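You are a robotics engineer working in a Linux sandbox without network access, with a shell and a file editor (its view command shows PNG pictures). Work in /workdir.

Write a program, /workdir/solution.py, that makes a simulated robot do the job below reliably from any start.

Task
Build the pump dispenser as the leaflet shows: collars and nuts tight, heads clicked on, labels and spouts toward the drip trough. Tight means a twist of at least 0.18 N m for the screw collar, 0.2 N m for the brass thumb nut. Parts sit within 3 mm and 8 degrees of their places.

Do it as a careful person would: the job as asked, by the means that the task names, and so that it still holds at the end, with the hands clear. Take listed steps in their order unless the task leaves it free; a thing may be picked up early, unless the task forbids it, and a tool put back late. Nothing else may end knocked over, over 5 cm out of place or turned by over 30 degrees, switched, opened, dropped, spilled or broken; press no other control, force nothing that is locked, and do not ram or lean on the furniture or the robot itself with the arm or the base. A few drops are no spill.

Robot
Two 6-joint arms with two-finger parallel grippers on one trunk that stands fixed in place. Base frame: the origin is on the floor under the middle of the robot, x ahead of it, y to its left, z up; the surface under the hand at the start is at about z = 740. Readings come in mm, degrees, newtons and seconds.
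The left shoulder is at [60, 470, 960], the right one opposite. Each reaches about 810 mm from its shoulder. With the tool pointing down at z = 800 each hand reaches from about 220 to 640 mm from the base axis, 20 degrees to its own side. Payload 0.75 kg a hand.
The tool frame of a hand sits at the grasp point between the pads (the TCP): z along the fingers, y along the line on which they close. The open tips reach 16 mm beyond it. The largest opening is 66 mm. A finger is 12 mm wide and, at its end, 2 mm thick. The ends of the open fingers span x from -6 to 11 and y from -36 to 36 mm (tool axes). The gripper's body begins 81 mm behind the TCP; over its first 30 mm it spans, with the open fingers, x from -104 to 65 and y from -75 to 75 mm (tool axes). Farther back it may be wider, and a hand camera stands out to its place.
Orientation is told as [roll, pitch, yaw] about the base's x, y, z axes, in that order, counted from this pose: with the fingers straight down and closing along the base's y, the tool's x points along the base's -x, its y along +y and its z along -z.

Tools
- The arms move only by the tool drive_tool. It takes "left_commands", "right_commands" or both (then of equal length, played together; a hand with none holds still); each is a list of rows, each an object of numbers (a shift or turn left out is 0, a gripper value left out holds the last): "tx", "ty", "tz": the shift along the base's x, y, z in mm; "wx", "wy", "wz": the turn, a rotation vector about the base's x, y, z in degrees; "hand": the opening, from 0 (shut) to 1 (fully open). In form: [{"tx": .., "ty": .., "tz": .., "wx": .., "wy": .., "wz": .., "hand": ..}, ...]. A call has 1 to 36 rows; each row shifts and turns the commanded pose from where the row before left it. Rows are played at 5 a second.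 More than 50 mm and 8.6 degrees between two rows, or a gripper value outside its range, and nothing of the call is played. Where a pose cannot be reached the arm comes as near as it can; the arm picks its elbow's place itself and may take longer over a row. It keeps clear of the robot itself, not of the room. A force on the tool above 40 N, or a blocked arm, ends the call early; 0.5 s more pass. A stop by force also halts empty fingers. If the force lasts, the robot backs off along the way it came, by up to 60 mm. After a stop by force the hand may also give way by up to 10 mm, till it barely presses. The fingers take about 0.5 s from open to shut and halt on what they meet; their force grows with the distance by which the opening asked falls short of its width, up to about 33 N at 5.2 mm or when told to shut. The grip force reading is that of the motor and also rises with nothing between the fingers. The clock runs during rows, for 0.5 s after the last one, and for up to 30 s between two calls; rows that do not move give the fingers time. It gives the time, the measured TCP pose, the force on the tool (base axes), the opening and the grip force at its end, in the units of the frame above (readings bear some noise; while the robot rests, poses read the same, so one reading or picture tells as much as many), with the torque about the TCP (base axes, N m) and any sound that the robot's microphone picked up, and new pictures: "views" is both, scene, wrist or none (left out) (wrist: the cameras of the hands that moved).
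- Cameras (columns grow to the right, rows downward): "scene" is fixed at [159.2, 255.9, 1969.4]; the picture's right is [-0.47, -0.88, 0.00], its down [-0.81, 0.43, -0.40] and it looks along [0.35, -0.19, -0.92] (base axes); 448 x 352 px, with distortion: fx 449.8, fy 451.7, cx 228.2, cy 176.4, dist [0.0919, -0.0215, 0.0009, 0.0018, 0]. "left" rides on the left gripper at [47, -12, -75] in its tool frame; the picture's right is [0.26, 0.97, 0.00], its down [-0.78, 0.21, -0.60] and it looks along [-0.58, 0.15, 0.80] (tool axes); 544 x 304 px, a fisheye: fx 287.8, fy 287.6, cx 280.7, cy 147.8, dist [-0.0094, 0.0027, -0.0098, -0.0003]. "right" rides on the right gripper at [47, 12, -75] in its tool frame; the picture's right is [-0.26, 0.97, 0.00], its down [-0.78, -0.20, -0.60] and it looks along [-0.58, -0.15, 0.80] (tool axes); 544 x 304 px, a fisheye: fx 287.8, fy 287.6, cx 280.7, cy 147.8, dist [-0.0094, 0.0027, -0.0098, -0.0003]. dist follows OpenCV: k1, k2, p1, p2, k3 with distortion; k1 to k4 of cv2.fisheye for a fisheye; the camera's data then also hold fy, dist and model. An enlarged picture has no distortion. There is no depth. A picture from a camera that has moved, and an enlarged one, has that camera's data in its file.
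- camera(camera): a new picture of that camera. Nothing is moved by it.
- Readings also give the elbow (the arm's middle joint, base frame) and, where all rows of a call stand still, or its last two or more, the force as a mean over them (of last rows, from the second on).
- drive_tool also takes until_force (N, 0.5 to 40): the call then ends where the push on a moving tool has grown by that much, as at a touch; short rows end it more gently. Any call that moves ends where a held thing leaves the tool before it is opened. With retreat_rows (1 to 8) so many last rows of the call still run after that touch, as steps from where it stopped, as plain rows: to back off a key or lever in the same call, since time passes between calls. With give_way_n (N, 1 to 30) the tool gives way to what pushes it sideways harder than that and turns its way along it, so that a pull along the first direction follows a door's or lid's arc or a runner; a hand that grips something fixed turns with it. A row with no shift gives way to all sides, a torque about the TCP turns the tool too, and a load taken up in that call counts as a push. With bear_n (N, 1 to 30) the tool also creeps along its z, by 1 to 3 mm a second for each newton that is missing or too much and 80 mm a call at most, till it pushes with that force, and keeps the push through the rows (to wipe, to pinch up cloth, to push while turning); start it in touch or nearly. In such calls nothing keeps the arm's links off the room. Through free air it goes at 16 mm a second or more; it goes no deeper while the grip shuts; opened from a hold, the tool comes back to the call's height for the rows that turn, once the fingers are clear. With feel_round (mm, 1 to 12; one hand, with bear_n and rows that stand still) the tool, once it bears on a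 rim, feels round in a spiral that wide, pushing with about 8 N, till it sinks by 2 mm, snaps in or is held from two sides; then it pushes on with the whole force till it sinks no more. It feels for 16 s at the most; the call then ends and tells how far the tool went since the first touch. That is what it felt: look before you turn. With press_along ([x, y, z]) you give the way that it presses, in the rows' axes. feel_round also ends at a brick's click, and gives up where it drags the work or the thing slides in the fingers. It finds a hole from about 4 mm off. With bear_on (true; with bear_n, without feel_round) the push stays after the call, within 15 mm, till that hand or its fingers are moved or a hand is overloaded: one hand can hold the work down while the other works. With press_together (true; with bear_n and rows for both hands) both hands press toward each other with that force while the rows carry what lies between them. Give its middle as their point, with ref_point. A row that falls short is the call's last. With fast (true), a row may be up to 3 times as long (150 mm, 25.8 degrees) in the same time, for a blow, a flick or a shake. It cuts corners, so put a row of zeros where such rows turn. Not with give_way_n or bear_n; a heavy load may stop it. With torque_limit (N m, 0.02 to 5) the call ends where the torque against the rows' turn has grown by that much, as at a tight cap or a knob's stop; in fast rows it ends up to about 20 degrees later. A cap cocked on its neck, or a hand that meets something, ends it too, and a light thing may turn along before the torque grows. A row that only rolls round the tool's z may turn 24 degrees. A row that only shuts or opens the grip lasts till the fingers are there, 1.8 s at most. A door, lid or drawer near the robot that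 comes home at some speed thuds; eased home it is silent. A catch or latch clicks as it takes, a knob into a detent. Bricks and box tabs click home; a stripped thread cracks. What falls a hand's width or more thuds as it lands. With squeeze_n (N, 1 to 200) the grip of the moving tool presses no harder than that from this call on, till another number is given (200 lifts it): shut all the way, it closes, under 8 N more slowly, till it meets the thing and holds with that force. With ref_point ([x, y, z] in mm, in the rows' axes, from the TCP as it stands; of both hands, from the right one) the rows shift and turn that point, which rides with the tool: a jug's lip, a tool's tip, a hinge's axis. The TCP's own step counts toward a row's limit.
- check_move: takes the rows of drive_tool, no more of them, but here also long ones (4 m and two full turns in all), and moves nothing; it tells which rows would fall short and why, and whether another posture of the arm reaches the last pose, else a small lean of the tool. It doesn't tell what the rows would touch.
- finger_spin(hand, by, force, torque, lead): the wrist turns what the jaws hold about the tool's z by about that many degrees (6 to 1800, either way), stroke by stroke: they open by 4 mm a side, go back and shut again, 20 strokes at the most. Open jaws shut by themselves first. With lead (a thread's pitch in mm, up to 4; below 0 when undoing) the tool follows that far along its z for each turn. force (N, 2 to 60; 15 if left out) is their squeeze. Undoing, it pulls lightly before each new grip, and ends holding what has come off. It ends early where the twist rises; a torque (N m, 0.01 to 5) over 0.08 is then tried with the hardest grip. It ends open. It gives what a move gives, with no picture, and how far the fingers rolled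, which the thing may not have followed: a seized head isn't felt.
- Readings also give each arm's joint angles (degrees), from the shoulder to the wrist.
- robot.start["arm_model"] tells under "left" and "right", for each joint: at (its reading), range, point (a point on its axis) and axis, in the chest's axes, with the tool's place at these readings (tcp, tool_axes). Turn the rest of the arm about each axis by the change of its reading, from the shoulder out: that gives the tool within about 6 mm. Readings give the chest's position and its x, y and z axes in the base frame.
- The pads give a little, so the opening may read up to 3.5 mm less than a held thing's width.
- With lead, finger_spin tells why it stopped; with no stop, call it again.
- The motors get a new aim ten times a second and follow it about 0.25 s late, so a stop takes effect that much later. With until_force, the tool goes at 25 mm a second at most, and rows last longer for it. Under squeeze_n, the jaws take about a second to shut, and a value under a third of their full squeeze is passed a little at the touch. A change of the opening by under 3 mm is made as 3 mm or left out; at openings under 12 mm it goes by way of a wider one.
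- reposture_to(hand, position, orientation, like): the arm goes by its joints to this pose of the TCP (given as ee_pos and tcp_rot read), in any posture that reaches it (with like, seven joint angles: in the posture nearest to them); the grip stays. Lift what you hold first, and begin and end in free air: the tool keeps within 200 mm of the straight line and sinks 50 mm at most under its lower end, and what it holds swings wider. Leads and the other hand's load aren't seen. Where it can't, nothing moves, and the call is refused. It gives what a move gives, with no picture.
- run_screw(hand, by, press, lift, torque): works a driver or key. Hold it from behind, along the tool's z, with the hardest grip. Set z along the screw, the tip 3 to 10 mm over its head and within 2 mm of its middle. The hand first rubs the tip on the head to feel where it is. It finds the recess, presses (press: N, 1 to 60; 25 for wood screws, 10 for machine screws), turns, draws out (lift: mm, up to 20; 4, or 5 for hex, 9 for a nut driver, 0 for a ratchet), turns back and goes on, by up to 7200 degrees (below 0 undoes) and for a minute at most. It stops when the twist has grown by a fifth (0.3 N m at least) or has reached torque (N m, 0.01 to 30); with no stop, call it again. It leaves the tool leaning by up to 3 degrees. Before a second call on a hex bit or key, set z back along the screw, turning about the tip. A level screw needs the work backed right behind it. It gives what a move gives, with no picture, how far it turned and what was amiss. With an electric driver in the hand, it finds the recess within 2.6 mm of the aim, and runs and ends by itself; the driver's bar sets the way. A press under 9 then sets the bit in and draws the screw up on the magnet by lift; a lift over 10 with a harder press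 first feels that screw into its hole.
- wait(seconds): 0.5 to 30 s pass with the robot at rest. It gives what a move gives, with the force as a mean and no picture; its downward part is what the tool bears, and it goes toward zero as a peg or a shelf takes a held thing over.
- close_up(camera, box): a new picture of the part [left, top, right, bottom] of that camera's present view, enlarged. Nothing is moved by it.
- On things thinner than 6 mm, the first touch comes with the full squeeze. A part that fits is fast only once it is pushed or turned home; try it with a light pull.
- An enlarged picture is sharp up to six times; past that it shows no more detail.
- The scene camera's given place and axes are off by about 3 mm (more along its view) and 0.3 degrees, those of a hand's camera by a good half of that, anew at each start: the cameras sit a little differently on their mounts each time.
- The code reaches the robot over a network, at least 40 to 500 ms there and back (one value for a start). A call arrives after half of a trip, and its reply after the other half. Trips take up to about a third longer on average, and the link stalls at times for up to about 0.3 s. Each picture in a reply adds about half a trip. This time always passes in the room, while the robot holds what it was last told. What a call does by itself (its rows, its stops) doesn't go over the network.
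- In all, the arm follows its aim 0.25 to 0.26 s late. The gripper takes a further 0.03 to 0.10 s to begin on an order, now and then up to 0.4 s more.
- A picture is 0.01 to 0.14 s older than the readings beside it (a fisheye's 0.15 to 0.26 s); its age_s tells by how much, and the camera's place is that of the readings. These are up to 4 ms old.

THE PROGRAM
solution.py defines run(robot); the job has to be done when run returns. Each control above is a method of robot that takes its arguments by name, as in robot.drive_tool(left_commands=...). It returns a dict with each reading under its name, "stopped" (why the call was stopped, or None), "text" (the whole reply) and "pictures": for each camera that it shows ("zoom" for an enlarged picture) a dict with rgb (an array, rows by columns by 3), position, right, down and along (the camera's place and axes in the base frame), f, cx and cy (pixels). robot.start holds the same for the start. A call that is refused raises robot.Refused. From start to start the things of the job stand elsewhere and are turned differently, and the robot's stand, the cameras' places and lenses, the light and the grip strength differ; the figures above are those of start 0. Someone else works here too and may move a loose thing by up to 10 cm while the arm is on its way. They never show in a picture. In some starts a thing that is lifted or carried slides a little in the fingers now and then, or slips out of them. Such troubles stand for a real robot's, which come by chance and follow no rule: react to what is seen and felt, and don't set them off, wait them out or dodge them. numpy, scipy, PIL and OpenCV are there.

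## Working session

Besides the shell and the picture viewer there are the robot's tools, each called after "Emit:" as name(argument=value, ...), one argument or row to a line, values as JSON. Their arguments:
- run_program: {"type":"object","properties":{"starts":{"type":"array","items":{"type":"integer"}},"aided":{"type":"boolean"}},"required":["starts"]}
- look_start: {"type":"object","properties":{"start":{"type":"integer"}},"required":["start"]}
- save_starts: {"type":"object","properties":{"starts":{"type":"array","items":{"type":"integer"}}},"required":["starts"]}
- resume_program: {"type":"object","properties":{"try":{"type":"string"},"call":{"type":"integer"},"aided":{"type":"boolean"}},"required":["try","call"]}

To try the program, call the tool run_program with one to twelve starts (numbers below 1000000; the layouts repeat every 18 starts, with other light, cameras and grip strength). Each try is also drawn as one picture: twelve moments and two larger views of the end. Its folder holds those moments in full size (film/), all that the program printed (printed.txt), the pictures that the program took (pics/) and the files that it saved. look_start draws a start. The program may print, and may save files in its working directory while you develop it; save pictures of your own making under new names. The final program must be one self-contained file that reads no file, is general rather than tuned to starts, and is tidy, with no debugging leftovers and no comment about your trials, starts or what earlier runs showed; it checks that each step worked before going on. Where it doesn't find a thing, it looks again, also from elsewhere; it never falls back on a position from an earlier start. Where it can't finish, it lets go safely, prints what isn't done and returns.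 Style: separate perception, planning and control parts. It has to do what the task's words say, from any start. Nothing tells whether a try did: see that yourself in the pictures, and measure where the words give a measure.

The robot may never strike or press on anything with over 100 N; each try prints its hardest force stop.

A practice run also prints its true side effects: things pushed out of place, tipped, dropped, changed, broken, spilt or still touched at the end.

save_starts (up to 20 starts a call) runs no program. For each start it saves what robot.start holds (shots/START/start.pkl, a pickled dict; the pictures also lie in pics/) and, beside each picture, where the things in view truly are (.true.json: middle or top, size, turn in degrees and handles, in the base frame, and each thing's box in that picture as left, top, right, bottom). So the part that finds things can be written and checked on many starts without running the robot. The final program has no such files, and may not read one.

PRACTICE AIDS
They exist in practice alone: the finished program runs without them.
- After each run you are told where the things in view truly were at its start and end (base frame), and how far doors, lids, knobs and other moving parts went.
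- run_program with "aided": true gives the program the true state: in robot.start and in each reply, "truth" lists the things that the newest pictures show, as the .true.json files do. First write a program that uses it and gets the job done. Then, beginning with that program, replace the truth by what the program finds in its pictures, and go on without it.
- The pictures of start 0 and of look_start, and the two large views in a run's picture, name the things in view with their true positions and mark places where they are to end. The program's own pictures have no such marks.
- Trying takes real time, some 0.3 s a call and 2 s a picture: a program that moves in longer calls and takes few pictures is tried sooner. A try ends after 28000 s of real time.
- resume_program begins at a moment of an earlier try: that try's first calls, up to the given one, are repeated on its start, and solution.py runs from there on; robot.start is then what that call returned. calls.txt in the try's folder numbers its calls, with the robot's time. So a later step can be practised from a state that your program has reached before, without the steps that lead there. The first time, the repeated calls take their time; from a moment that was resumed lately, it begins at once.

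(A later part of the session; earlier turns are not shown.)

```bash
cd /workdir && cat src/c_view.py src/d_world.py
```

```text
# ======================================================================================
# Perception: pictures and edge matching
# ======================================================================================

class View:
    """A picture with its lens. Points and rays are in the camera's own frame."""

    def __init__(self, picture):
        self.rgb = np.ascontiguousarray(picture["rgb"], np.uint8)
        axes = np.column_stack([picture[name] for name in ("right", "down", "along")])
        self.pose = pose_of(picture["position"], Rotation.from_matrix(axes).as_matrix())
        self.focal = np.array([picture["f"], picture.get("fy", picture["f"])])
        self.centre = np.array([picture["cx"], picture["cy"]])
        self.fisheye = picture.get("model") == "fisheye"
        self.distortion = np.array(picture.get("dist", np.zeros(5)), float)
        self.size = np.array(self.rgb.shape[1::-1])
        self.hidden = np.zeros(self.rgb.shape[:2], bool)
        lab = cv2.cvtColor(self.rgb.astype(np.float32) / 255, cv2.COLOR_RGB2Lab)
        self.lab = cv2.GaussianBlur(lab, (0, 0), 0.7)
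        self.maps = None

    def crop(self, pixels, border):
        """The part of the view around some pixels."""
        low = np.clip(pixels.min(0) - border, 0, self.size - 16).astype(int)
        high = np.clip(pixels.max(0) + border, low + 16, self.size).astype(int)
        part = copy.copy(self)
        part.rgb, part.lab, part.hidden = (np.ascontiguousarray(layer[low[1]:high[1], low[0]:high[0]])
                                           for layer in (self.rgb, self.lab, self.hidden))
        part.centre, part.size, part.maps = self.centre - low, high - low, None
        return part

    def cover(self, hulls):
        """A mask of the pixels that convex point sets cover."""
        mask = np.zeros(self.hidden.shape, np.uint8)
        for hull in hulls:
            points = ((hull[:, None] + hull[None]) / 2).reshape(-1, 3) if self.fisheye else hull
            points = points[points[:, 2] > (-20 if self.fisheye else 20)]
            if len(points):
                pixels = np.clip(np.round(self.project(points)), -9000, 9000).astype(np.int32)
                cv2.fillConvexPoly(mask, cv2.convexHull(pixels), 1)
        return mask

    def project(self, points):
        x, y, z = np.moveaxis(np.asarray(points, float), -1, 0)
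        k = self.distortion
        if self.fisheye:
            off_axis = np.hypot(x, y) + 1e-9
            angle = np.arctan2(off_axis, z)
            r2 = np.minimum(angle, 1.3) ** 2
            scale = angle * (1 + r2 * (k[0] + r2 * (k[1] + r2 * (k[2] + r2 * k[3])))) / off_axis
            u, v = x * scale, y * scale
        else:
            x, y = x / np.maximum(z, 1), y / np.maximum(z, 1)
            r2 = np.minimum(x * x + y * y, 1.5)
            scale = 1 + r2 * (k[0] + r2 * (k[1] + r2 * k[4]))
            u = x * scale + 2 * k[2] * x * y + k[3] * (r2 + 2 * x * x)
            v = y * scale + k[2] * (r2 + 2 * y * y) + 2 * k[3] * x * y
        return np.stack([u, v], axis=-1) * self.focal + self.centre

    def shows(self, pixels, border=4):
        """Which pixels lie in the picture and are not covered by the robot."""
        inside = np.all((pixels >= border) & (pixels < self.size - 1 - border), axis=-1)
        return inside & ~self.pick(self.hidden, pixels)

    def pick(self, layer, pixels):
        whole = np.clip(np.round(pixels), 0, self.size - 1).astype(int)
        return layer[whole[..., 1], whole[..., 0]]

    def sample(self, pixels):
        """Lab colours at a two-dimensional array of pixels."""
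        return cv2.remap(self.lab, pixels.astype(np.float32), None, cv2.INTER_LINEAR,
                         borderMode=cv2.BORDER_REPLICATE)


@dataclass
class Outline:
    """The edge points of some bodies that a view shows."""
    points: np.ndarray      # in the bodies' common frame
    pixels: np.ndarray
    normals: np.ndarray     # across the edge, in the picture
    polarity: np.ndarray    # +1 or -1 where it gets brighter or darker along the normal, else 0
    owner: np.ndarray       # which body
    index: np.ndarray       # which of that body's points

    def __len__(self):
        return len(self.points)

    @property
    def breadth(self):
        """How far the pixels spread in their narrowest direction."""
        return np.linalg.svd(self.pixels - self.pixels.mean(0), compute_uv=False)[1] / np.sqrt(len(self))

    def only(self, chosen):
        return Outline(*(values[chosen] for values in vars(self).values()))


def in_sight(eye, points, screens):
    """Which points none of the (shape, pose) screens hides from the eye."""
    distance = np.linalg.norm(points - eye, axis=1)
    rays, free = unit(points - eye), np.ones(len(points), bool)
    for shape, pose in screens:
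        middle = apply(pose, shape.middle) - eye
        near = free & (middle @ middle - (rays @ middle) ** 2 < shape.radius ** 2)
        if near.any():
            depth = shape.depth(apply(inverse(pose), eye), rays[near] @ pose[:3, :3])
            free[near] = depth > distance[near] - 0.3
    return free


def outline(view, camera, bodies, screens=()):
    """Projects the edges of (shape, pose) bodies, leaving out what bodies or screens cover."""
    eye, to_camera, columns = camera[:3, 3], inverse(camera), []
    for number, (shape, pose) in enumerate(bodies):
        local_eye = apply(inverse(pose), eye)
        points, across = shape.edges(local_eye)
        polarity = np.zeros(len(points))
        if shape.dark:
            for side in (-1, 1):
                rays = unit(points + side * 0.8 * across - local_eye)
                polarity -= side * np.isfinite(shape.depth(local_eye, rays))
        pixels, ahead, beside = (view.project(apply(to_camera @ pose, points + step))
                                 for step in (0, 0.3 * shape.tangents, 0.3 * across))
        normals = unit((ahead - pixels)[:, ::-1] * (1, -1))
        normals *= np.sign(np.sum(normals * (beside - pixels), axis=1, keepdims=True))
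        index = np.flatnonzero(view.shows(pixels) & ((polarity != 0) | (not shape.dark)))
        columns.append((apply(pose, points[index]), pixels[index], normals[index], polarity[index],
                        np.full(len(index), number), index))
    seen = Outline(*(np.concatenate(column) for column in zip(*columns)))
    return seen.only(in_sight(eye, seen.points, [*bodies, *screens]))


def find_edges(view, seen, reach):
    """For each outline point: the offset to the best edge along its normal, and its clarity."""
    steps = np.arange(-np.ceil(reach) - 2, np.ceil(reach) + 3)
    line = seen.pixels[:, None] + steps[None, :, None] * seen.normals[:, None]
    along = seen.normals[:, None, ::-1] * (1, -1)
    profile = sum(view.sample(line + side * along) for side in (-1.5, 0, 1.5)) / 3
    slope = (profile[:, 2:] - profile[:, :-2]) / 2
    polarity = seen.polarity[:, None]
    strength = np.where(polarity == 0, np.linalg.norm(slope, axis=2), polarity * slope[..., 0] / 1.5)
    before, peak, after = strength[:, :-2], strength[:, 1:-1], strength[:, 2:]
    offsets = steps[2:-2] + 0.5 * (before - after) / np.minimum(before - 2 * peak + after, -1e-6)
    clarity = np.where((peak >= before) & (peak > after), np.clip((peak - 0.5) / (np.abs(peak) + 0.7), 0, 1), 0)
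    best = np.argmax(clarity * np.exp(-(steps[2:-2] / reach) ** 2), axis=1)
    rows = np.arange(len(seen))
    return np.clip(offsets[rows, best], -reach - 1, reach + 1), clarity[rows, best]


@dataclass
class Match:
    """How bodies have to move to lie on a picture's edges."""
    motion: np.ndarray
    pivot: np.ndarray
    information: np.ndarray     # inverse covariance of the twist about the pivot
    pull: np.ndarray            # information times the twist that the edges alone ask for
    seen: Outline
    agreement: np.ndarray       # 0 to 1 for each point

    @property
    def quality(self):
        return self.agreement.sum() / (len(self.seen) + 3)


def edge_slopes(view, camera, seen, pivot):
    """By how many pixels each edge point moves along its normal for each unit of twist."""
    to_camera = inverse(camera)
    slopes = np.column_stack([
        np.sum((view.project(apply(to_camera, seen.points + 0.1 * axis)) - seen.pixels) * seen.normals, 1) * 10
        for axis in np.eye(3)])
    return np.c_[slopes, np.radians(np.cross(seen.points - pivot, slopes))]


def refine(view, camera, bodies, pivot, covariance, screens=(), twist=None, reaches=(6, 4, 3, 2, 2)):
    """Moves the bodies onto the nearest edges; the covariance tells how far they may be off."""
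    prior = np.linalg.inv(covariance)
    twist = np.zeros(6) if twist is None else np.array(twist, float)
    for reach in reaches:
        motion = twist_about(pivot, twist)
        seen = outline(view, camera, [(shape, motion @ pose) for shape, pose in bodies], screens)
        if len(seen) < 6:
            return Match(motion, pivot, np.zeros((6, 6)), np.zeros(6), seen, np.zeros(len(seen)))
        offsets, clarity = find_edges(view, seen, reach)
        slopes = edge_slopes(view, camera, seen, pivot + twist[:3])
        step = np.zeros(6)
        for scale in (0.8, 0.5, 0.35):
            weights = clarity / (1 + ((offsets - slopes @ step) / (scale * reach)) ** 2) ** 2
            information = slopes.T @ (weights[:, None] * slopes)
            step = np.linalg.solve(information + prior, slopes.T @ (weights * offsets) - prior @ twist)
        twist += step
    agreement = np.minimum(2 * clarity, 1) * np.exp(-((offsets - slopes @ step) / 1.2) ** 2)
    return Match(twist_about(pivot, twist), pivot, information, (information + prior) @ twist, seen, agreement)


DIRECTIONS = 12


def edge_maps(view):
    """How clearly each pixel lies near an edge of each direction: any edge, then dark to bright."""
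    if view.maps is None:
        du, dv = (cv2.Sobel(view.lab, cv2.CV_32F, *order, scale=1 / 8) for order in ((1, 0), (0, 1)))
        uu, vv, uv = (du * du).sum(2), (dv * dv).sum(2), (du * dv).sum(2)
        strength = np.sqrt(np.hypot(uu - vv, 2 * uv))
        crest = strength / (cv2.dilate(strength, np.ones((5, 5))) + 1e-3)
        clarity = np.clip((strength - 0.5) / (strength + 0.7), 0, 1) * crest
        angle, light_angle = 0.5 * np.arctan2(2 * uv, uu - vv), np.arctan2(dv[..., 0], du[..., 0])
        light = np.hypot(du[..., 0], dv[..., 0])
        light = light / (light + 3) * crest
        steps = (np.arange(2 * DIRECTIONS) * np.pi / DIRECTIONS).astype(np.float32)
        layers = [clarity * np.square(np.square(np.square(np.cos(angle - a)))) for a in steps[:DIRECTIONS]]
        layers += [light * np.square(np.square(np.maximum(np.cos(light_angle - a), 0))) for a in steps]
        view.maps = np.stack([np.pad(np.where(view.hidden, np.float32(0.1),
                                              cv2.blur(cv2.dilate(layer, np.ones((3, 3))), (3, 3))),
                                     1, constant_values=0.1) for layer in layers])
    return view.maps


def search(view, camera, bodies, pivot, spans, variants=(np.zeros(6),), screens=(), keep=3):
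    """Tries each variant twist with all shares (-1 to 1) of the two span twists; gives the best."""
    maps, to_camera, found = edge_maps(view), inverse(camera), []
    for variant in variants:
        motion = twist_about(pivot, variant)
        seen = outline(view, camera, [(shape, motion @ pose) for shape, pose in bodies], screens)
        if len(seen) < 8:
            continue
        seen = seen.only(np.unique(np.linspace(0, len(seen) - 1, 350).astype(int)))
        flows = [10 * (view.project(apply(to_camera @ twist_about(pivot, span / 10), seen.points)) - seen.pixels)
                 for span in spans]
        counts = [int(np.clip(np.median(np.linalg.norm(flow, axis=1)) / 2, 1, 35)) for flow in flows]
        a, b = np.meshgrid(*(np.linspace(-1, 1, 2 * count + 1, dtype=np.float32) for count in counts))
        u, v = (np.clip(seen.pixels[:, i] + 1.5 + a[..., None] * flows[0][:, i] + b[..., None] * flows[1][:, i],
                        0, view.size[i] + 1).astype(int) for i in (0, 1))
        facing = seen.normals * np.where(seen.polarity < 0, -1, 1)[:, None]
        layer = np.round(np.arctan2(facing[:, 1], facing[:, 0]) * DIRECTIONS / np.pi).astype(int)
        layer = np.where(seen.polarity == 0, layer % DIRECTIONS, DIRECTIONS + layer % (2 * DIRECTIONS))
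        score = maps[layer, v, u].sum(2) / np.float32(len(seen) + 5)
        for i, j in np.argwhere((score >= cv2.dilate(score, np.ones((5, 5)))) & (score > 0.8 * score.max())):
            found.append((score[i, j], variant + a[i, j] * spans[0] + b[i, j] * spans[1]))
    return [twist for _, twist in sorted(found, key=lambda item: -item[0])[:keep]]


def match(view, camera, bodies, pivot, covariance, spans, variants=(np.zeros(6),), screens=(), keep=3):
    """A wide search, then the best of the refined candidates."""
    twists = search(view, camera, bodies, pivot, np.array(spans, float), variants, screens, keep)
    return max((refine(view, camera, bodies, pivot, covariance, screens, twist) for twist in twists or [None]),
               key=lambda result: result.quality)


def fit(view, camera, bodies, screens, seen, pivot, covariance):
    """Matches bodies, searching as widely as the covariance of their twist calls for."""
    root = np.linalg.cholesky(covariance)
    _, spread, directions = np.linalg.svd(edge_slopes(view, camera, seen, pivot) @ root, full_matrices=False)
    spread, directions = spread / np.sqrt(len(seen)), directions @ root.T
    if spread[0] < 1.2:
        return refine(view, camera, bodies, pivot, covariance, screens, reaches=(4, 3, 2))
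    counts = np.minimum(np.round(spread[2:4] * 0.8), (4, 2)).astype(int)
    shares = itertools.product(*(2.5 * np.arange(-count, count + 1) / (count + 0.5) for count in counts))
    variants = [np.array(share) @ directions[2:4] for share in shares]
    part = view.crop(seen.pixels, 6 * spread[0] + 12)
    return match(part, camera, bodies, pivot, covariance, 3 * directions[:2], variants, screens, 2 + counts[1])


# ======================================================================================
# Perception: where everything is, and how well that is known
# ======================================================================================

CREEP = (0.05, 0.05, 0.02, 0.02, 0.02, 0.04)      # how far a thing may move unnoticed during a call


class Frame:
    """A pose on a parent. Its error is a twist in its own axes, one block of the world's filter."""

    def __init__(self, world, parent, local, errors):
        self.parent, self.local, self.block = parent, local, world.allocate(errors)
        world.frames.append(self)

    @property
    def pose(self):
        return self.parent.pose @ self.local if self.parent else self.local

    @property
    def position(self):
        return self.pose[:3, 3]

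    @property
    def root(self):
        return self.parent.root if self.parent else self

    def add_slopes(self, slopes, pivot, sign):
        slopes[:, self.block] += sign * lever(self.pose, pivot)
        if self.parent:
            self.parent.add_slopes(slopes, pivot, sign)

    def correct(self, change):
        self.local = self.local @ twist_about(np.zeros(3), change[self.block])


class Thing(Frame):
    def __init__(self, world, kind):
        super().__init__(world, None, np.eye(4), np.ones(6))
        self.kind, self.lost, self.fitted = kind, True, False
        self.handle = kind.handles[0] if kind.handles else None
        self.haunts = []        # (parent, local pose) pairs that it may have dropped into
        world.things.append(self)

    @property
    def known(self):
        return not self.lost and (not isinstance(self.parent, Thing) or self.parent.known)

    @property
    def loose(self):
        return self.handle is not None and self.parent is None

    @property
    def body(self):
        return self.kind.shape, self.pose

    @property
    def skin(self):
        return apply(self.pose, self.kind.shape.skin)

    @property
    def grip_point(self):
        return apply(self.pose, self.handle.point)


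class Hand(Frame):
    """The true tool pose: the joint readings, plus offsets and flex, plus passing slack in the base's axes."""

    OFFSETS = (1.2, 0.7, 0.9, 3.0, 2.5, 2.5)
    FLEX = (0.01, 1.5, 1.5, 6.0, 6.0, 0.01)
    SLACK = np.array([1.5, 1.5, 1.5, 0.5, 0.5, 0.5])

    def __init__(self, world, side, start):
        super().__init__(world, None, np.eye(4), self.SLACK)
        self.side, self.held = side, None
        self.failures = []      # postures in which a move or a grasp went wrong
        self.calibration, self.joint_block = np.zeros(12), world.allocate(self.OFFSETS + self.FLEX)
        self.read(start)
        mount = inverse(self.reading) @ View(start["pictures"][side]).pose
        self.camera = Frame(world, self, mount, (1.3, 1.3, 1.3, 0.15, 0.15, 0.15))

    def read(self, reply):
        rotation = Rotation.from_euler("xyz", reply[self.side + "_tcp_rot"], degrees=True).as_matrix()
        self.reading = pose_of(reply[self.side + "_ee_pos"], rotation @ TOOL_DOWN)
        self.opening = reply[self.side + "_width"]
        self.push = reply[self.side + "_ft_force"][2]
        self.twist = -self.reading[:3, 2] @ reply[self.side + "_torque"]
        rounded = np.delete(reply[self.side + "_joint angles"], 2).astype(float)
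        slopes = jacobian(self.side, rounded)
        miss = twist_between(tool_pose(self.side, rounded), self.reading)
        self.joints = rounded + np.linalg.solve(slopes.T @ slopes + np.eye(6), slopes.T @ miss)
        self.load = gravity_load(self.side, self.joints)
        self.locate()

    def locate(self):
        self.true_joints = self.joints + self.calibration[:6] + self.calibration[6:] * self.load
        self.flange = tool_pose(self.side, self.true_joints)

    @property
    def pose(self):
        return pose_of(self.flange[:3, 3] + self.local[:3, 3], self.local[:3, :3] @ self.flange[:3, :3])

    def readings_for(self, pose):
        """The joint readings at which the tool truly has that pose."""
        flange = pose_of(pose[:3, 3] - self.local[:3, 3], self.local[:3, :3].T @ pose[:3, :3])
        joints = joints_for(self.side, flange) - self.calibration[:6]
        return joints - self.calibration[6:] * gravity_load(self.side, joints)

    def add_slopes(self, slopes, pivot, sign):
        slopes[:, self.block] += sign * lever(pose_of(self.position), pivot)
        columns = jacobian(self.side, self.true_joints, pivot)
        slopes[:, self.joint_block] += sign * np.c_[columns, columns * self.load]

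    def correct(self, change):
        super().correct(change)
        self.calibration += change[self.joint_block]
        self.locate()


class World:
    """A Kalman filter over the things, the hands and the cameras."""

    def __init__(self, start):
        self.covariance, self.frames, self.things = np.zeros((0, 0)), [], []
        self.hands = {side: Hand(self, side, start) for side in SIDES}
        self.overview = View(start["pictures"]["scene"])
        self.scene = Frame(self, None, self.overview.pose, (3, 3, 6, 0.3, 0.3, 0.3))

    def allocate(self, errors):
        size = len(self.covariance)
        self.covariance = np.pad(self.covariance, (0, len(errors)))
        self.covariance[size:, size:] = np.diag(np.square(errors))
        return slice(size, size + len(errors))

    def all(self, *kinds):
        return [thing for thing in self.things if thing.known and (thing.kind in kinds or not kinds)]

    def on_floor(self, spots, thing):
        """Spots on the table, raised onto the stand's plate or the rack's where a part would lie on these."""
        spots = spots.copy()
        for holder in self.all(STAND, RACK) if thing.handle else ():
            low, high = holder.kind.shape.boxes[0]
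            local = apply(inverse(holder.pose), spots)[:, :2]
            spots[np.all((local > low[:2]) & (local < high[:2]), axis=1), 2] += high[2]
        return spots

    def read(self, reply):
        """Takes new joint readings. Things creep, and the farther an arm went, the less of its slack is left."""
        for thing in self.things:
            self.covariance[thing.block, thing.block] += np.diag(np.square(CREEP))
        for hand in self.hands.values():
            before = hand.joints
            hand.read(reply)
            travel = np.linalg.norm((hand.joints - before) * (1, 1, 1, 1, 1, 0.1))
            kept = np.exp(-travel / 60 - min(travel, 1) / 50)
            hand.local = blend(np.eye(4), hand.local, kept)
            self.covariance[hand.block] *= kept
            self.covariance[:, hand.block] *= kept
            self.covariance[hand.block, hand.block] += np.diag((1 - kept ** 2) * hand.SLACK ** 2)

    def slopes(self, frame, reference, pivot):
        """How the twist of a frame against a reference depends on the filter's errors."""
        slopes = np.zeros((6, len(self.covariance)))
        for member, sign in ((frame, 1), (reference, -1)):
            if member:
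                member.add_slopes(slopes, pivot, sign)
        return slopes

    def doubt(self, frame, reference, pivot):
        slopes = self.slopes(frame, reference, pivot)
        return slopes @ self.covariance @ slopes.T

    def measure(self, frame, reference, pivot, information, pull):
        """Takes in a twist of a frame against a reference; pull is information times twist."""
        slopes = self.slopes(frame, reference, pivot)
        shared = self.covariance @ slopes.T
        gain = shared @ np.linalg.inv(np.eye(6) + information @ slopes @ shared)
        covariance = self.covariance - gain @ information @ shared.T
        self.covariance = (covariance + covariance.T) / 2
        change = gain @ pull
        for member in self.frames:
            member.correct(change)

    def loosen(self, thing, errors, about=None):
        """Allows for a thing having moved, by errors along and about the base's axes or a pose's."""
        about = pose_of(thing.position) if about is None else about
        spread = lever(inverse(thing.pose) @ about, np.zeros(3)) * errors
        self.covariance[thing.block, thing.block] += spread @ spread.T

    def put(self, thing, parent, local, errors):
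        """Forgets what was known of a thing's pose and sets it anew."""
        thing.parent, thing.local, thing.lost = parent, local, False
        self.covariance[thing.block] = self.covariance[:, thing.block] = 0
        self.loosen(thing, errors)

    def hand_over(self, thing, parent, spin=0.0):
        """Lets a thing ride on a new parent from where it is now, with its model spun about its axis."""
        pose, carry = spun(thing.pose, spin), np.eye(len(self.covariance))
        carry[thing.block] = lever(pose, thing.position).T @ self.slopes(thing, parent, thing.position)
        self.covariance = carry @ self.covariance @ carry.T
        thing.parent, thing.local = parent, inverse(parent.pose) @ pose if parent else pose

    def constrain(self, thing, reference, pose, errors):
        """Takes in that a thing has a pose, within errors along and about the base's axes."""
        information = np.diag(1 / np.square(errors))
        self.measure(thing, reference, thing.position, information, information @ twist_between(thing.pose, pose))
```

```bash
cd /workdir && cat src/e_eyes.py src/g_arm.py
```

```text
# ======================================================================================
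# Perception: tracking known things and finding new ones
# ======================================================================================

ON_TABLE = np.array([1.0, 1.0, 0.0, 0.0, 0.0, 1.0])      # the ways in which a standing thing can move
GOOD_MATCH = 0.5


class Sight:
    """One view of the world."""

    def __init__(self, world, view, camera):
        self.world, self.view, self.camera = world, view, camera
        self.quality, self.missed = {}, []
        hulls = []
        for hand in world.hands.values():
            if hand is camera.parent:
                hulls += [apply(hand.pose, hull) for hull in finger_hulls(hand.opening)]
            else:
                hulls += arm_hulls(hand.side, hand.true_joints, hand.opening)
        blank = view.rgb.max(axis=2) == 0 if camera is world.scene else False
        view.hidden = cv2.dilate(self.cover(hulls) | blank, np.ones((9, 9))) > 0

    def project(self, points):
        return self.view.project(apply(inverse(self.camera.pose), points))

    def cover(self, hulls):
        return self.view.cover([apply(inverse(self.camera.pose), hull) for hull in hulls])

    def screens(self, *but):
        return [thing.body for thing in self.world.all() if thing not in but]

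    def confirms(self, thing):
        """Whether a thing, or something that it bears, has matched well."""
        return any(quality > GOOD_MATCH for other, quality in self.quality.items() if thing in (other, other.root))

    def fit(self, things, slack=np.zeros(6)):
        """Matches things as one rigid group; None if too little of them is in view."""
        bodies, screens = [thing.body for thing in things], self.screens(*things)
        seen = outline(self.view, self.camera.pose, bodies, screens)
        if len(seen) < max(10, len(bodies[0][0].points) / 16 - 12) or seen.breadth < 2:
            return None
        pivot = seen.points.mean(0)
        covariance = self.world.doubt(things[0], self.camera, pivot) + np.diag(np.square(slack) + 0.05)
        return fit(self.view, self.camera.pose, bodies, screens, seen, pivot, covariance)

    def believe(self, frame, found, roughness=1.0):
        """Feeds a match to the filter, allowing for small errors of the models."""
        ray = found.pivot - self.camera.position
        error = roughness * max(0.2, 0.4 * np.linalg.norm(ray) / self.view.focal[0])
        share = error / (np.linalg.norm(found.seen.points.std(0)) + 1)
        noise = np.diag([error ** 2] * 3 + [np.degrees(share) ** 2] * 3)
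        noise[:3, :3] += np.outer(ray, ray) * share ** 2
        damping = np.linalg.inv(np.eye(6) + found.information @ noise)
        self.world.measure(frame, self.camera, found.pivot, damping @ found.information, damping @ found.pull)

    def track(self, *wanted):
        """Finds the camera's pose from all that stands in view, then the pose of each thing."""
        standing = [thing for thing in self.world.all() if not isinstance(thing.root, Hand)]
        standing.sort(key=lambda thing: np.linalg.norm(thing.position - self.camera.position))
        steady = [thing for thing in standing if self.steady(thing)]
        if steady and np.trace(self.world.doubt(steady[0], self.camera, steady[0].position)) > 6:
            found = self.fit(steady)
            if found and found.quality > 0.4 and len(found.seen) > 100:
                self.believe(steady[np.bincount(found.seen.owner).argmax()], found, roughness=4)
        for thing in sorted(self.world.all(), key=lambda thing: -len(thing.kind.shape.points)):
            if thing in wanted or (thing in steady and self.is_landmark(thing)):
                self.follow(thing, thing in wanted)
        if any(map(self.confirms, self.quality)):
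            for thing in self.missed:
                thing.lost = not self.confirms(thing)
        return self

    def calibrate(self):
        """Finds how a hand camera sits on its mount from its own fingers."""
        hand = self.camera.parent
        bare = copy.copy(self.view)
        bare.hidden = np.zeros_like(bare.hidden)
        found = refine(bare, self.camera.pose, [(finger_shape(hand.opening), hand.pose)], hand.position,
                       self.world.doubt(hand, self.camera, hand.position), reaches=(10, 6, 4, 3, 2))
        if found.quality > GOOD_MATCH:
            self.believe(hand, found)

    def steady(self, thing):
        return np.trace(self.world.doubt(thing, self.world.scene, thing.position)[:2, :2]) < 40

    def pixel_size(self, kind, position):
        return kind.shape.radius * self.view.focal[0] / np.linalg.norm(position - self.camera.position)

    def is_landmark(self, thing):
        return self.pixel_size(thing.kind, thing.position) > 14 and thing.kind is not CRADLE

    def follow(self, thing, insist):
        found = self.fit([thing])
        if not found:
            return
        if insist and found.quality < 0.65 and not thing.fitted:
            slack = 5 * ON_TABLE if thing.parent is None else np.array([2, 2, 2, 4, 4, 4])
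            wider = self.fit([thing], slack)
            if wider.quality > max(GOOD_MATCH, found.quality + 0.12):
                self.world.loosen(thing, slack, pose_of(wider.pivot))
                found = wider
        self.quality[thing] = found.quality
        if found.quality > GOOD_MATCH:
            self.believe(thing, found, roughness=4 if thing.kind is LEAFLET else 1)
        elif thing.parent is None and len(found.seen) > 50 and found.quality < 0.25:
            self.missed.append(thing)

    def printed(self, flask, face):
        """Whether there is print on the face that lies so many degrees round a flask; None if it isn't seen."""
        pose, eye = spun(flask.pose, face), self.camera.position
        y, z = np.meshgrid(np.arange(-14, 15), np.arange(-12, 13))
        points = apply(pose, np.dstack([0 * y, y, z]) + LABEL)
        pixels, brush = self.project(points), np.ones((7, 7))
        seen = self.view.shows(pixels) & in_sight(eye, points.reshape(-1, 3), self.screens(flask)).reshape(y.shape)
        seen = cv2.erode(seen.astype(np.uint8), brush) > 0
        if seen.mean() < 0.6 or unit(apply(pose, LABEL) - eye) @ pose[:3, 0] < 0.3:
            return None
        ink = cv2.morphologyEx(self.view.sample(pixels)[..., 0], cv2.MORPH_BLACKHAT, brush)
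        return bool(np.percentile(ink[seen], 90) > 2.5)

    def colours(self):
        """Each pixel's colour against the table's, as the kinds' colour bounds take it."""
        pixels = self.project(table_grid(15))
        smooth = np.log(cv2.blur(self.view.rgb, (3, 3)).astype(np.float32) + 10)
        table = self.view.pick(smooth, pixels[self.view.shows(pixels)])
        red, green, blue = np.moveaxis(smooth - (np.median(table, axis=0) if len(table) else 0), 2, 0)
        return np.dstack([green, red - green, blue - green])

    def unexplained(self, kind, near):
        """The patches of a kind's colour that belong to no known thing and are not far too large."""
        known = self.cover([apply(thing.pose, hull) for thing in self.world.all() for hull in thing.kind.shape.hulls])
        mask = cv2.inRange(self.colours, *kind.colour)
        mask[self.view.hidden | (cv2.dilate(known, np.ones((7, 7))) > 0)] = 0
        radius = self.pixel_size(kind, near)
        _, patches, sizes, _ = cv2.connectedComponentsWithStats(mask)
        mask[sizes[patches, cv2.CC_STAT_AREA] > 12 * radius ** 2] = 0
        mask = cv2.morphologyEx(mask, cv2.MORPH_CLOSE, np.ones((1 + 2 * int(radius / 10),) * 2))
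        return np.pad(mask[1:-1, 1:-1], 1) > 0

    def right_way_up(self, kind, pose):
        """Whether the shading on top of a collar or nut bears out the end on which a pose has it."""
        if not kind.flat or abs(pose[2, 2]) < 0.7:
            return True
        top = pose_of((*pose[:2, 3], apply(pose, kind.shape.skin)[:, 2].max()))
        rings = [hoops(0 * UP, UP, radius, 1)[0] @ turn(9 * radius * UP) for radius in np.linspace(*kind.flat, 12)]
        dim, bright = np.percentile(self.view.sample(self.project(apply(top, rings)))[..., 0], (15, 85))
        return (bright - dim < 0.16 * (bright + 5)) == (pose[2, 2] > 0)

    def detect(self, thing, rest, area):
        """The best (score, pose, match) of a thing that rests in the given way in an area."""
        kind, shape = thing.kind, thing.kind.shape
        mask = self.unexplained(kind, (*np.mean(area, 0), TABLE_Z))
        load = [(other.kind.shape, inverse(thing.pose) @ other.pose) for other in self.world.things
                if other is thing or (other.root is thing and not other.lost)]
        core = apply(rest, shape.core)
        rest, core = shifted(rest, core.mean(0) * (-1, -1, 0)), core - core.mean(0) * (1, 1, 0)
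        spots = self.world.on_floor(table_grid(8 if shape.radius > 70 else 4, area), thing)
        blurred = cv2.blur(mask.astype(np.float32), (15, 15))
        pixels = self.project(spots + core.mean(0))
        spots = spots[self.view.shows(pixels) & (self.view.pick(blurred, pixels) > 0.1)]
        period = kind.span if tilt_of(rest) < 45 or (tilt_of(rest) > 135 and not kind.span) else 360
        yaws = np.arange(-period / 2, period / 2 + 0.1, 6 if shape.radius > 70 else 10) + yaw_of(thing.pose)
        filled = np.array([self.view.pick(mask, self.project(spots[:, None] + core @ turn(yaw * UP).T)).mean(1)
                           for yaw in yaws])
        best = 0, None, None
        for attempt in range(8):
            if not filled.size or filled.max() < 0.2 or best[0] > (0.85 if attempt < 2 else kind.score):
                break
            spot = spots[filled.max(0).argmax()]
            near = np.linalg.norm(spots - spot, axis=1) < 30
            variants = [np.r_[spots[near][row.argmax()] - spot, yaw * UP]
                        for yaw, row in zip(wrap(yaws), filled[:, near]) if row.max() > 0.85 * filled.max()]
            pose = shifted(rest, spot)
            corners = spot + core.mean(0) + corners_of([-np.ones(3), np.ones(3)]) * (shape.radius + 15)
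            found = match(self.view.crop(self.project(corners), 10), self.camera.pose,
                          [(part, pose @ local) for part, local in load], spot,
                          np.diag([400, 400, 0.01, 0.01, 0.01, 1e6]), max(10, shape.radius / 8) * np.eye(6)[:2],
                          variants, self.screens())
            pose = found.motion @ pose
            score = found.quality * min(1, 5 * self.view.pick(mask, self.project(apply(pose, shape.core))).mean())
            best = max(best, (score, pose, found), key=lambda item: item[0])
            filled[:, near] = 0
        return best

    def find(self, thing, area=TABLE_AREA, tumbled=False):
        """Looks for a lost thing as it is laid out, or in any way that it may lie, and puts it back in the world."""
        kind = thing.kind
        finds = [self.detect(thing, rest, area) for rest in (kind.rests if tumbled else kind.rests[:1])]
        finds = [(score - tilt_of(pose) / 3000, pose, found) for score, pose, found in finds
                 if score > kind.score and (not tumbled or self.right_way_up(kind, pose))]
        if finds:
            self.quality[thing], pose, found = max(finds, key=lambda item: item[0])
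            self.world.put(thing, None, pose, 30 * ON_TABLE + rocking(pose))
            found.pivot, found.pull = apply(found.motion, found.pivot), np.zeros(6)
            self.believe(thing, found)
            thing.fitted, thing.haunts = False, []
        return bool(finds)

    def recall(self, thing):
        """Looks for a lost thing where it has sat, or may have dropped in."""
        last = thing.parent, thing.local
        for parent, local in [last] + thing.haunts:
            if isinstance(parent, Thing) and parent.known:
                self.world.put(thing, parent, local, (1, 1, 2, 1.5, 1.5, 15 if thing.kind is HEAD else 2))
                self.follow(thing, False)
                if self.quality.get(thing, 0) > GOOD_MATCH:
                    return True
        (thing.parent, thing.local), thing.lost = last, True
        return False


def rocking(pose):
    """The errors of a thing's height and tilt as it rests on the table."""
    return np.full(6, 0.15) if tilt_of(pose) < 45 else np.array([1, 1, 1, 3, 3, 3])


def stitched(views):
    """Joins enlarged pictures from one camera into a single view."""
    focal = np.median([view.focal[0] for view in views])
    low = np.min([-view.centre / view.focal for view in views], axis=0) * focal
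    high = np.max([(view.size - view.centre) / view.focal for view in views], axis=0) * focal
    width, height = (high - low).astype(int)
    rgb = np.zeros((height, width, 3), np.uint8)
    for view in views:
        scale = focal / view.focal
        cv2.warpAffine(view.rgb, np.c_[np.diag(scale), -low - scale * view.centre], (width, height), rgb,
                       cv2.INTER_LINEAR, cv2.BORDER_TRANSPARENT)
    right, down, along, position = views[0].pose[:3].T
    return View(dict(rgb=rgb, right=right, down=down, along=along, position=position, f=focal, cx=-low[0], cy=-low[1]))


# ======================================================================================
# Control: moving an arm
# ======================================================================================

TOUCH = np.zeros(3)


class Setback(Exception):
    """A step has not worked, but may be tried again."""


class Give:
    """Learns how far soft joints stay from their aims: by a bias, by sag under load, and by friction."""

    STIFFNESS = np.array([0.75, 4.6, 4.0, 0.18, 0.9, 0.18])     # N m for each degree

    def __init__(self):
        self.terms = np.c_[np.zeros(6), (0, 2.45, 1.8, 1, 1, 0), (0.35, 0.85, 0.45, 0.15, 0.22, 0.4)]
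        self.covariance = np.tile(np.diag([0.1, 0.7, 0.2]) ** 2, (6, 1, 1))

    @staticmethod
    def causes(load, ways):
        return np.c_[np.ones(6), load, -ways]

    def expected(self, load, ways):
        return np.sum(self.terms * self.causes(load, ways), axis=1)

    def for_push(self, slopes, force):
        """How much farther the joints have to aim for the tool to push with a force."""
        return np.degrees(force @ slopes[:3]) / 1000 / self.STIFFNESS

    def unsettle(self, error):
        self.covariance[:, 0, 0] += np.square(error)

    def learn(self, load, ways, found):
        """Takes in what was found after a free move, for the joints that were driven."""
        surprise = found - self.expected(load, ways)
        for joint in np.flatnonzero(ways):
            cause = self.causes(load, ways)[joint]
            shared = self.covariance[joint] @ cause
            gain = shared / (cause @ shared + (0.06, 0.12, 0.2, 0.05, 0.12, 0.08)[joint] ** 2)
            self.terms[joint] += gain * surprise[joint]
            self.covariance[joint] -= np.outer(gain, shared)


class Arm:
    REST = np.array([0.0, -10.0, 105.0, 0.0, 85.0, 0.0])
    IDLE = np.array([0.03, 0.04, 0.06, 0.08, 0.08, 0.15])   # joint moves that are not worth making
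    ROW_KEYS = ("tx", "ty", "tz", "wx", "wy", "wz")

    def __init__(self, robot, world, side):
        self.robot, self.world, self.side, self.hand = robot, world, side, world.hands[side]
        self.give, self.heard = Give(), ""
        self.command, self.in_step = self.hand.reading, False

    def call(self, control, **arguments):
        try:
            reply = getattr(self.robot, control)(**arguments)
        except self.robot.Refused as refusal:
            raise Setback(f"the robot refused a move: {refusal}") from refusal
        self.world.read(reply)
        self.heard += str(reply.get("heard", ""))
        return reply

    def aim_for(self, joints, ways=np.zeros(6), push=None):
        extra = 0 if push is None else self.give.for_push(jacobian(self.side, joints), push)
        return tool_pose(self.side, joints + extra - self.give.expected(gravity_load(self.side, joints), ways))

    def get_in_step(self):
        """Sets the commanded pose outright, which rows cannot do. The hand has to be in free air."""
        self.command, self.in_step = self.aim_for(self.hand.joints), True
        angles = Rotation.from_matrix(self.command[:3, :3] @ TOOL_DOWN).as_euler("xyz", degrees=True)
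        self.call("reposture_to", hand=self.side, position=self.command[:3, 3].tolist(),
                  orientation=angles.tolist(), like=np.insert(self.hand.joints, 2, 0).tolist())

    def play(self, aims, opening=None, **options):
        """Drives the commanded pose through some aims, one row each where the limits allow it."""
        rows, grip = [], {} if opening is None else {"hand": min(opening / FULL_OPENING, 1.0)}
        for aim in aims:
            twist = twist_between(self.command, aim)
            count = 1 + int(max(np.linalg.norm(twist[:3]) / 49, np.linalg.norm(twist[3:]) / 25))
            if np.linalg.norm(twist[3:]) / count > 8.4:
                options["fast"] = True
            rows += [dict(zip(self.ROW_KEYS, np.round(twist / count, 4).tolist()), **grip)] * count
            self.command = aim
        for first in range(0, len(rows), 36):
            reply = self.call("drive_tool", **{self.side + "_commands": rows[first:first + 36]}, **options)
            if reply["stopped"] or "out of reach" in reply["text"]:
                self.command, self.in_step = self.hand.reading, False
                self.hand.failures.append(self.hand.true_joints)
                self.check_load()
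                raise Setback(f"the {self.side} arm stopped: {reply['stopped'] or 'out of reach'}")
        self.check_load()

    def check_load(self):
        thing = self.hand.held
        if thing and self.hand.opening < min(thing.handle.width / 3, 5):
            self.world.hand_over(thing, None)
            self.hand.held, thing.lost = None, True
            raise Setback(f"the {thing.kind.name} slipped out of the fingers")

    def follow(self, postures, pace=45.0, opening=None, push=None, **options):
        """Takes the joint readings through some postures at up to pace mm a row, easing out.

        A move that touches something gives the force to push with, even if that is zero.
        """
        postures = np.vstack([self.hand.joints, postures])
        shifts = np.diff([tool_pose(self.side, joints)[:3, 3] for joints in postures], axis=0)
        turns = np.abs(np.diff(postures, axis=0)) * (5, 5, 4, 4, 4, 2)
        steps = np.maximum(np.linalg.norm(shifts, axis=1), turns.max(1))
        marks = np.r_[0, np.cumsum(steps + 1e-6)]
        stops, stride = [marks[-1]], 1.5
        while stops[0] > 1.5 * stride or stops[0] > pace / 2:
            stops.insert(0, stops[0] - min(stride, stops[0] / 1.5))
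            stride = min(3 * stride, pace)
        aims, reached, ways = [], self.hand.joints, np.zeros(6)
        for stop in stops:
            joints = np.array([np.interp(stop, marks, column) for column in postures.T])
            change = joints - reached
            moving = (np.abs(change) > self.IDLE) | (change * ways > 0)
            ways = np.where(moving, np.sign(change), ways)
            if not aims:
                aims.append(self.aim_for(reached, 0.75 * ways))
            reached = np.where(moving, joints, reached)
            aims.append(self.aim_for(reached, ways, push))
        self.play(aims + aims[-1:], opening, **options)
        self.give.unsettle(0.02 + min(marks[-1] / 4000, 0.1))
        if push is None and self.in_step:
            self.give.learn(self.hand.load, ways, self.hand.joints - joints_for(self.side, self.command))

    def line(self, start, end):
        """The joint readings along a straight way, as far as it lies within reach."""
        count = 2 + int(np.linalg.norm(twist_between(start, end)) / 10)
        poses = [blend(start, end, share) for share in np.linspace(0, 1, count)]
        return [self.hand.readings_for(pose if strain(self.hand, pose) < np.inf else within_reach(self.side, pose))
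                for pose in poses]

    def go(self, goal, pace=25.0, opening=None, push=None):
        self.follow(self.line(self.hand.pose, goal)[1:], pace, opening, push)

    def travel(self, goal, opening=None):
        """Goes up, over whatever stands in between, and down to a goal."""
        height = travel_height(self.world, self.hand, goal)
        rise, sink = (self.line(pose, shifted(pose, max(height - pose[2, 3], 0) * UP)) for pose in (self.hand.pose, goal))
        if not self.in_step:
            self.follow(rise)
            self.get_in_step()
            rise = rise[-1:]
        over = np.linspace(rise[-1], sink[-1], 12)
        if opening is None or abs(opening - self.hand.opening) < 3:
            self.follow([*rise, *over, *sink[::-1]])
        else:
            self.follow([*rise, *over])
            self.follow(sink[::-1], opening=opening)
        self.allow_for_slip()

    def allow_for_slip(self):
        if self.hand.held:
            self.world.loosen(self.hand.held, (1, 0.1, 1, 0.3, 2, 0.5), self.hand.pose @ pose_of(PAD))

    def bear_down(self, force=0.0):
        """Stays where it is and presses down with a force, letting go of all other strain."""
        self.follow([self.hand.joints], push=-force * UP)

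    def rest(self, swing=0.0):
        joints = self.REST + swing * np.eye(6)[0]
        if np.abs(joints - self.hand.true_joints).max() > 8:
            self.travel(tool_pose(self.side, joints), None if self.hand.held else FULL_OPENING)

    def set_opening(self, opening, squeeze=200):
        self.play([self.command], opening, squeeze_n=squeeze)

    def sight(self):
        return Sight(self.world, View(self.robot.camera(camera=self.side)["pictures"][self.side]), self.hand.camera)

    def look(self, *wanted):
        return self.sight().track(*wanted)

    def align(self, goal, wanted, tolerance, tries=4):
        """Looks and corrects until the hand is at goal(), a pose that follows what is seen."""
        swing = max(0.7, np.radians(self.hand.held.kind.shape.radius) if self.hand.held else 0)
        for attempt in range(tries):
            sight = self.look(*wanted)
            miss = twist_between(self.hand.pose, goal(), apply(self.hand.pose, PAD))
            if attempt == tries - 1 or np.linalg.norm(miss * (1, 1, 0.2, 1, 1, swing)) < tolerance:
                return sight
            self.go(goal())
```

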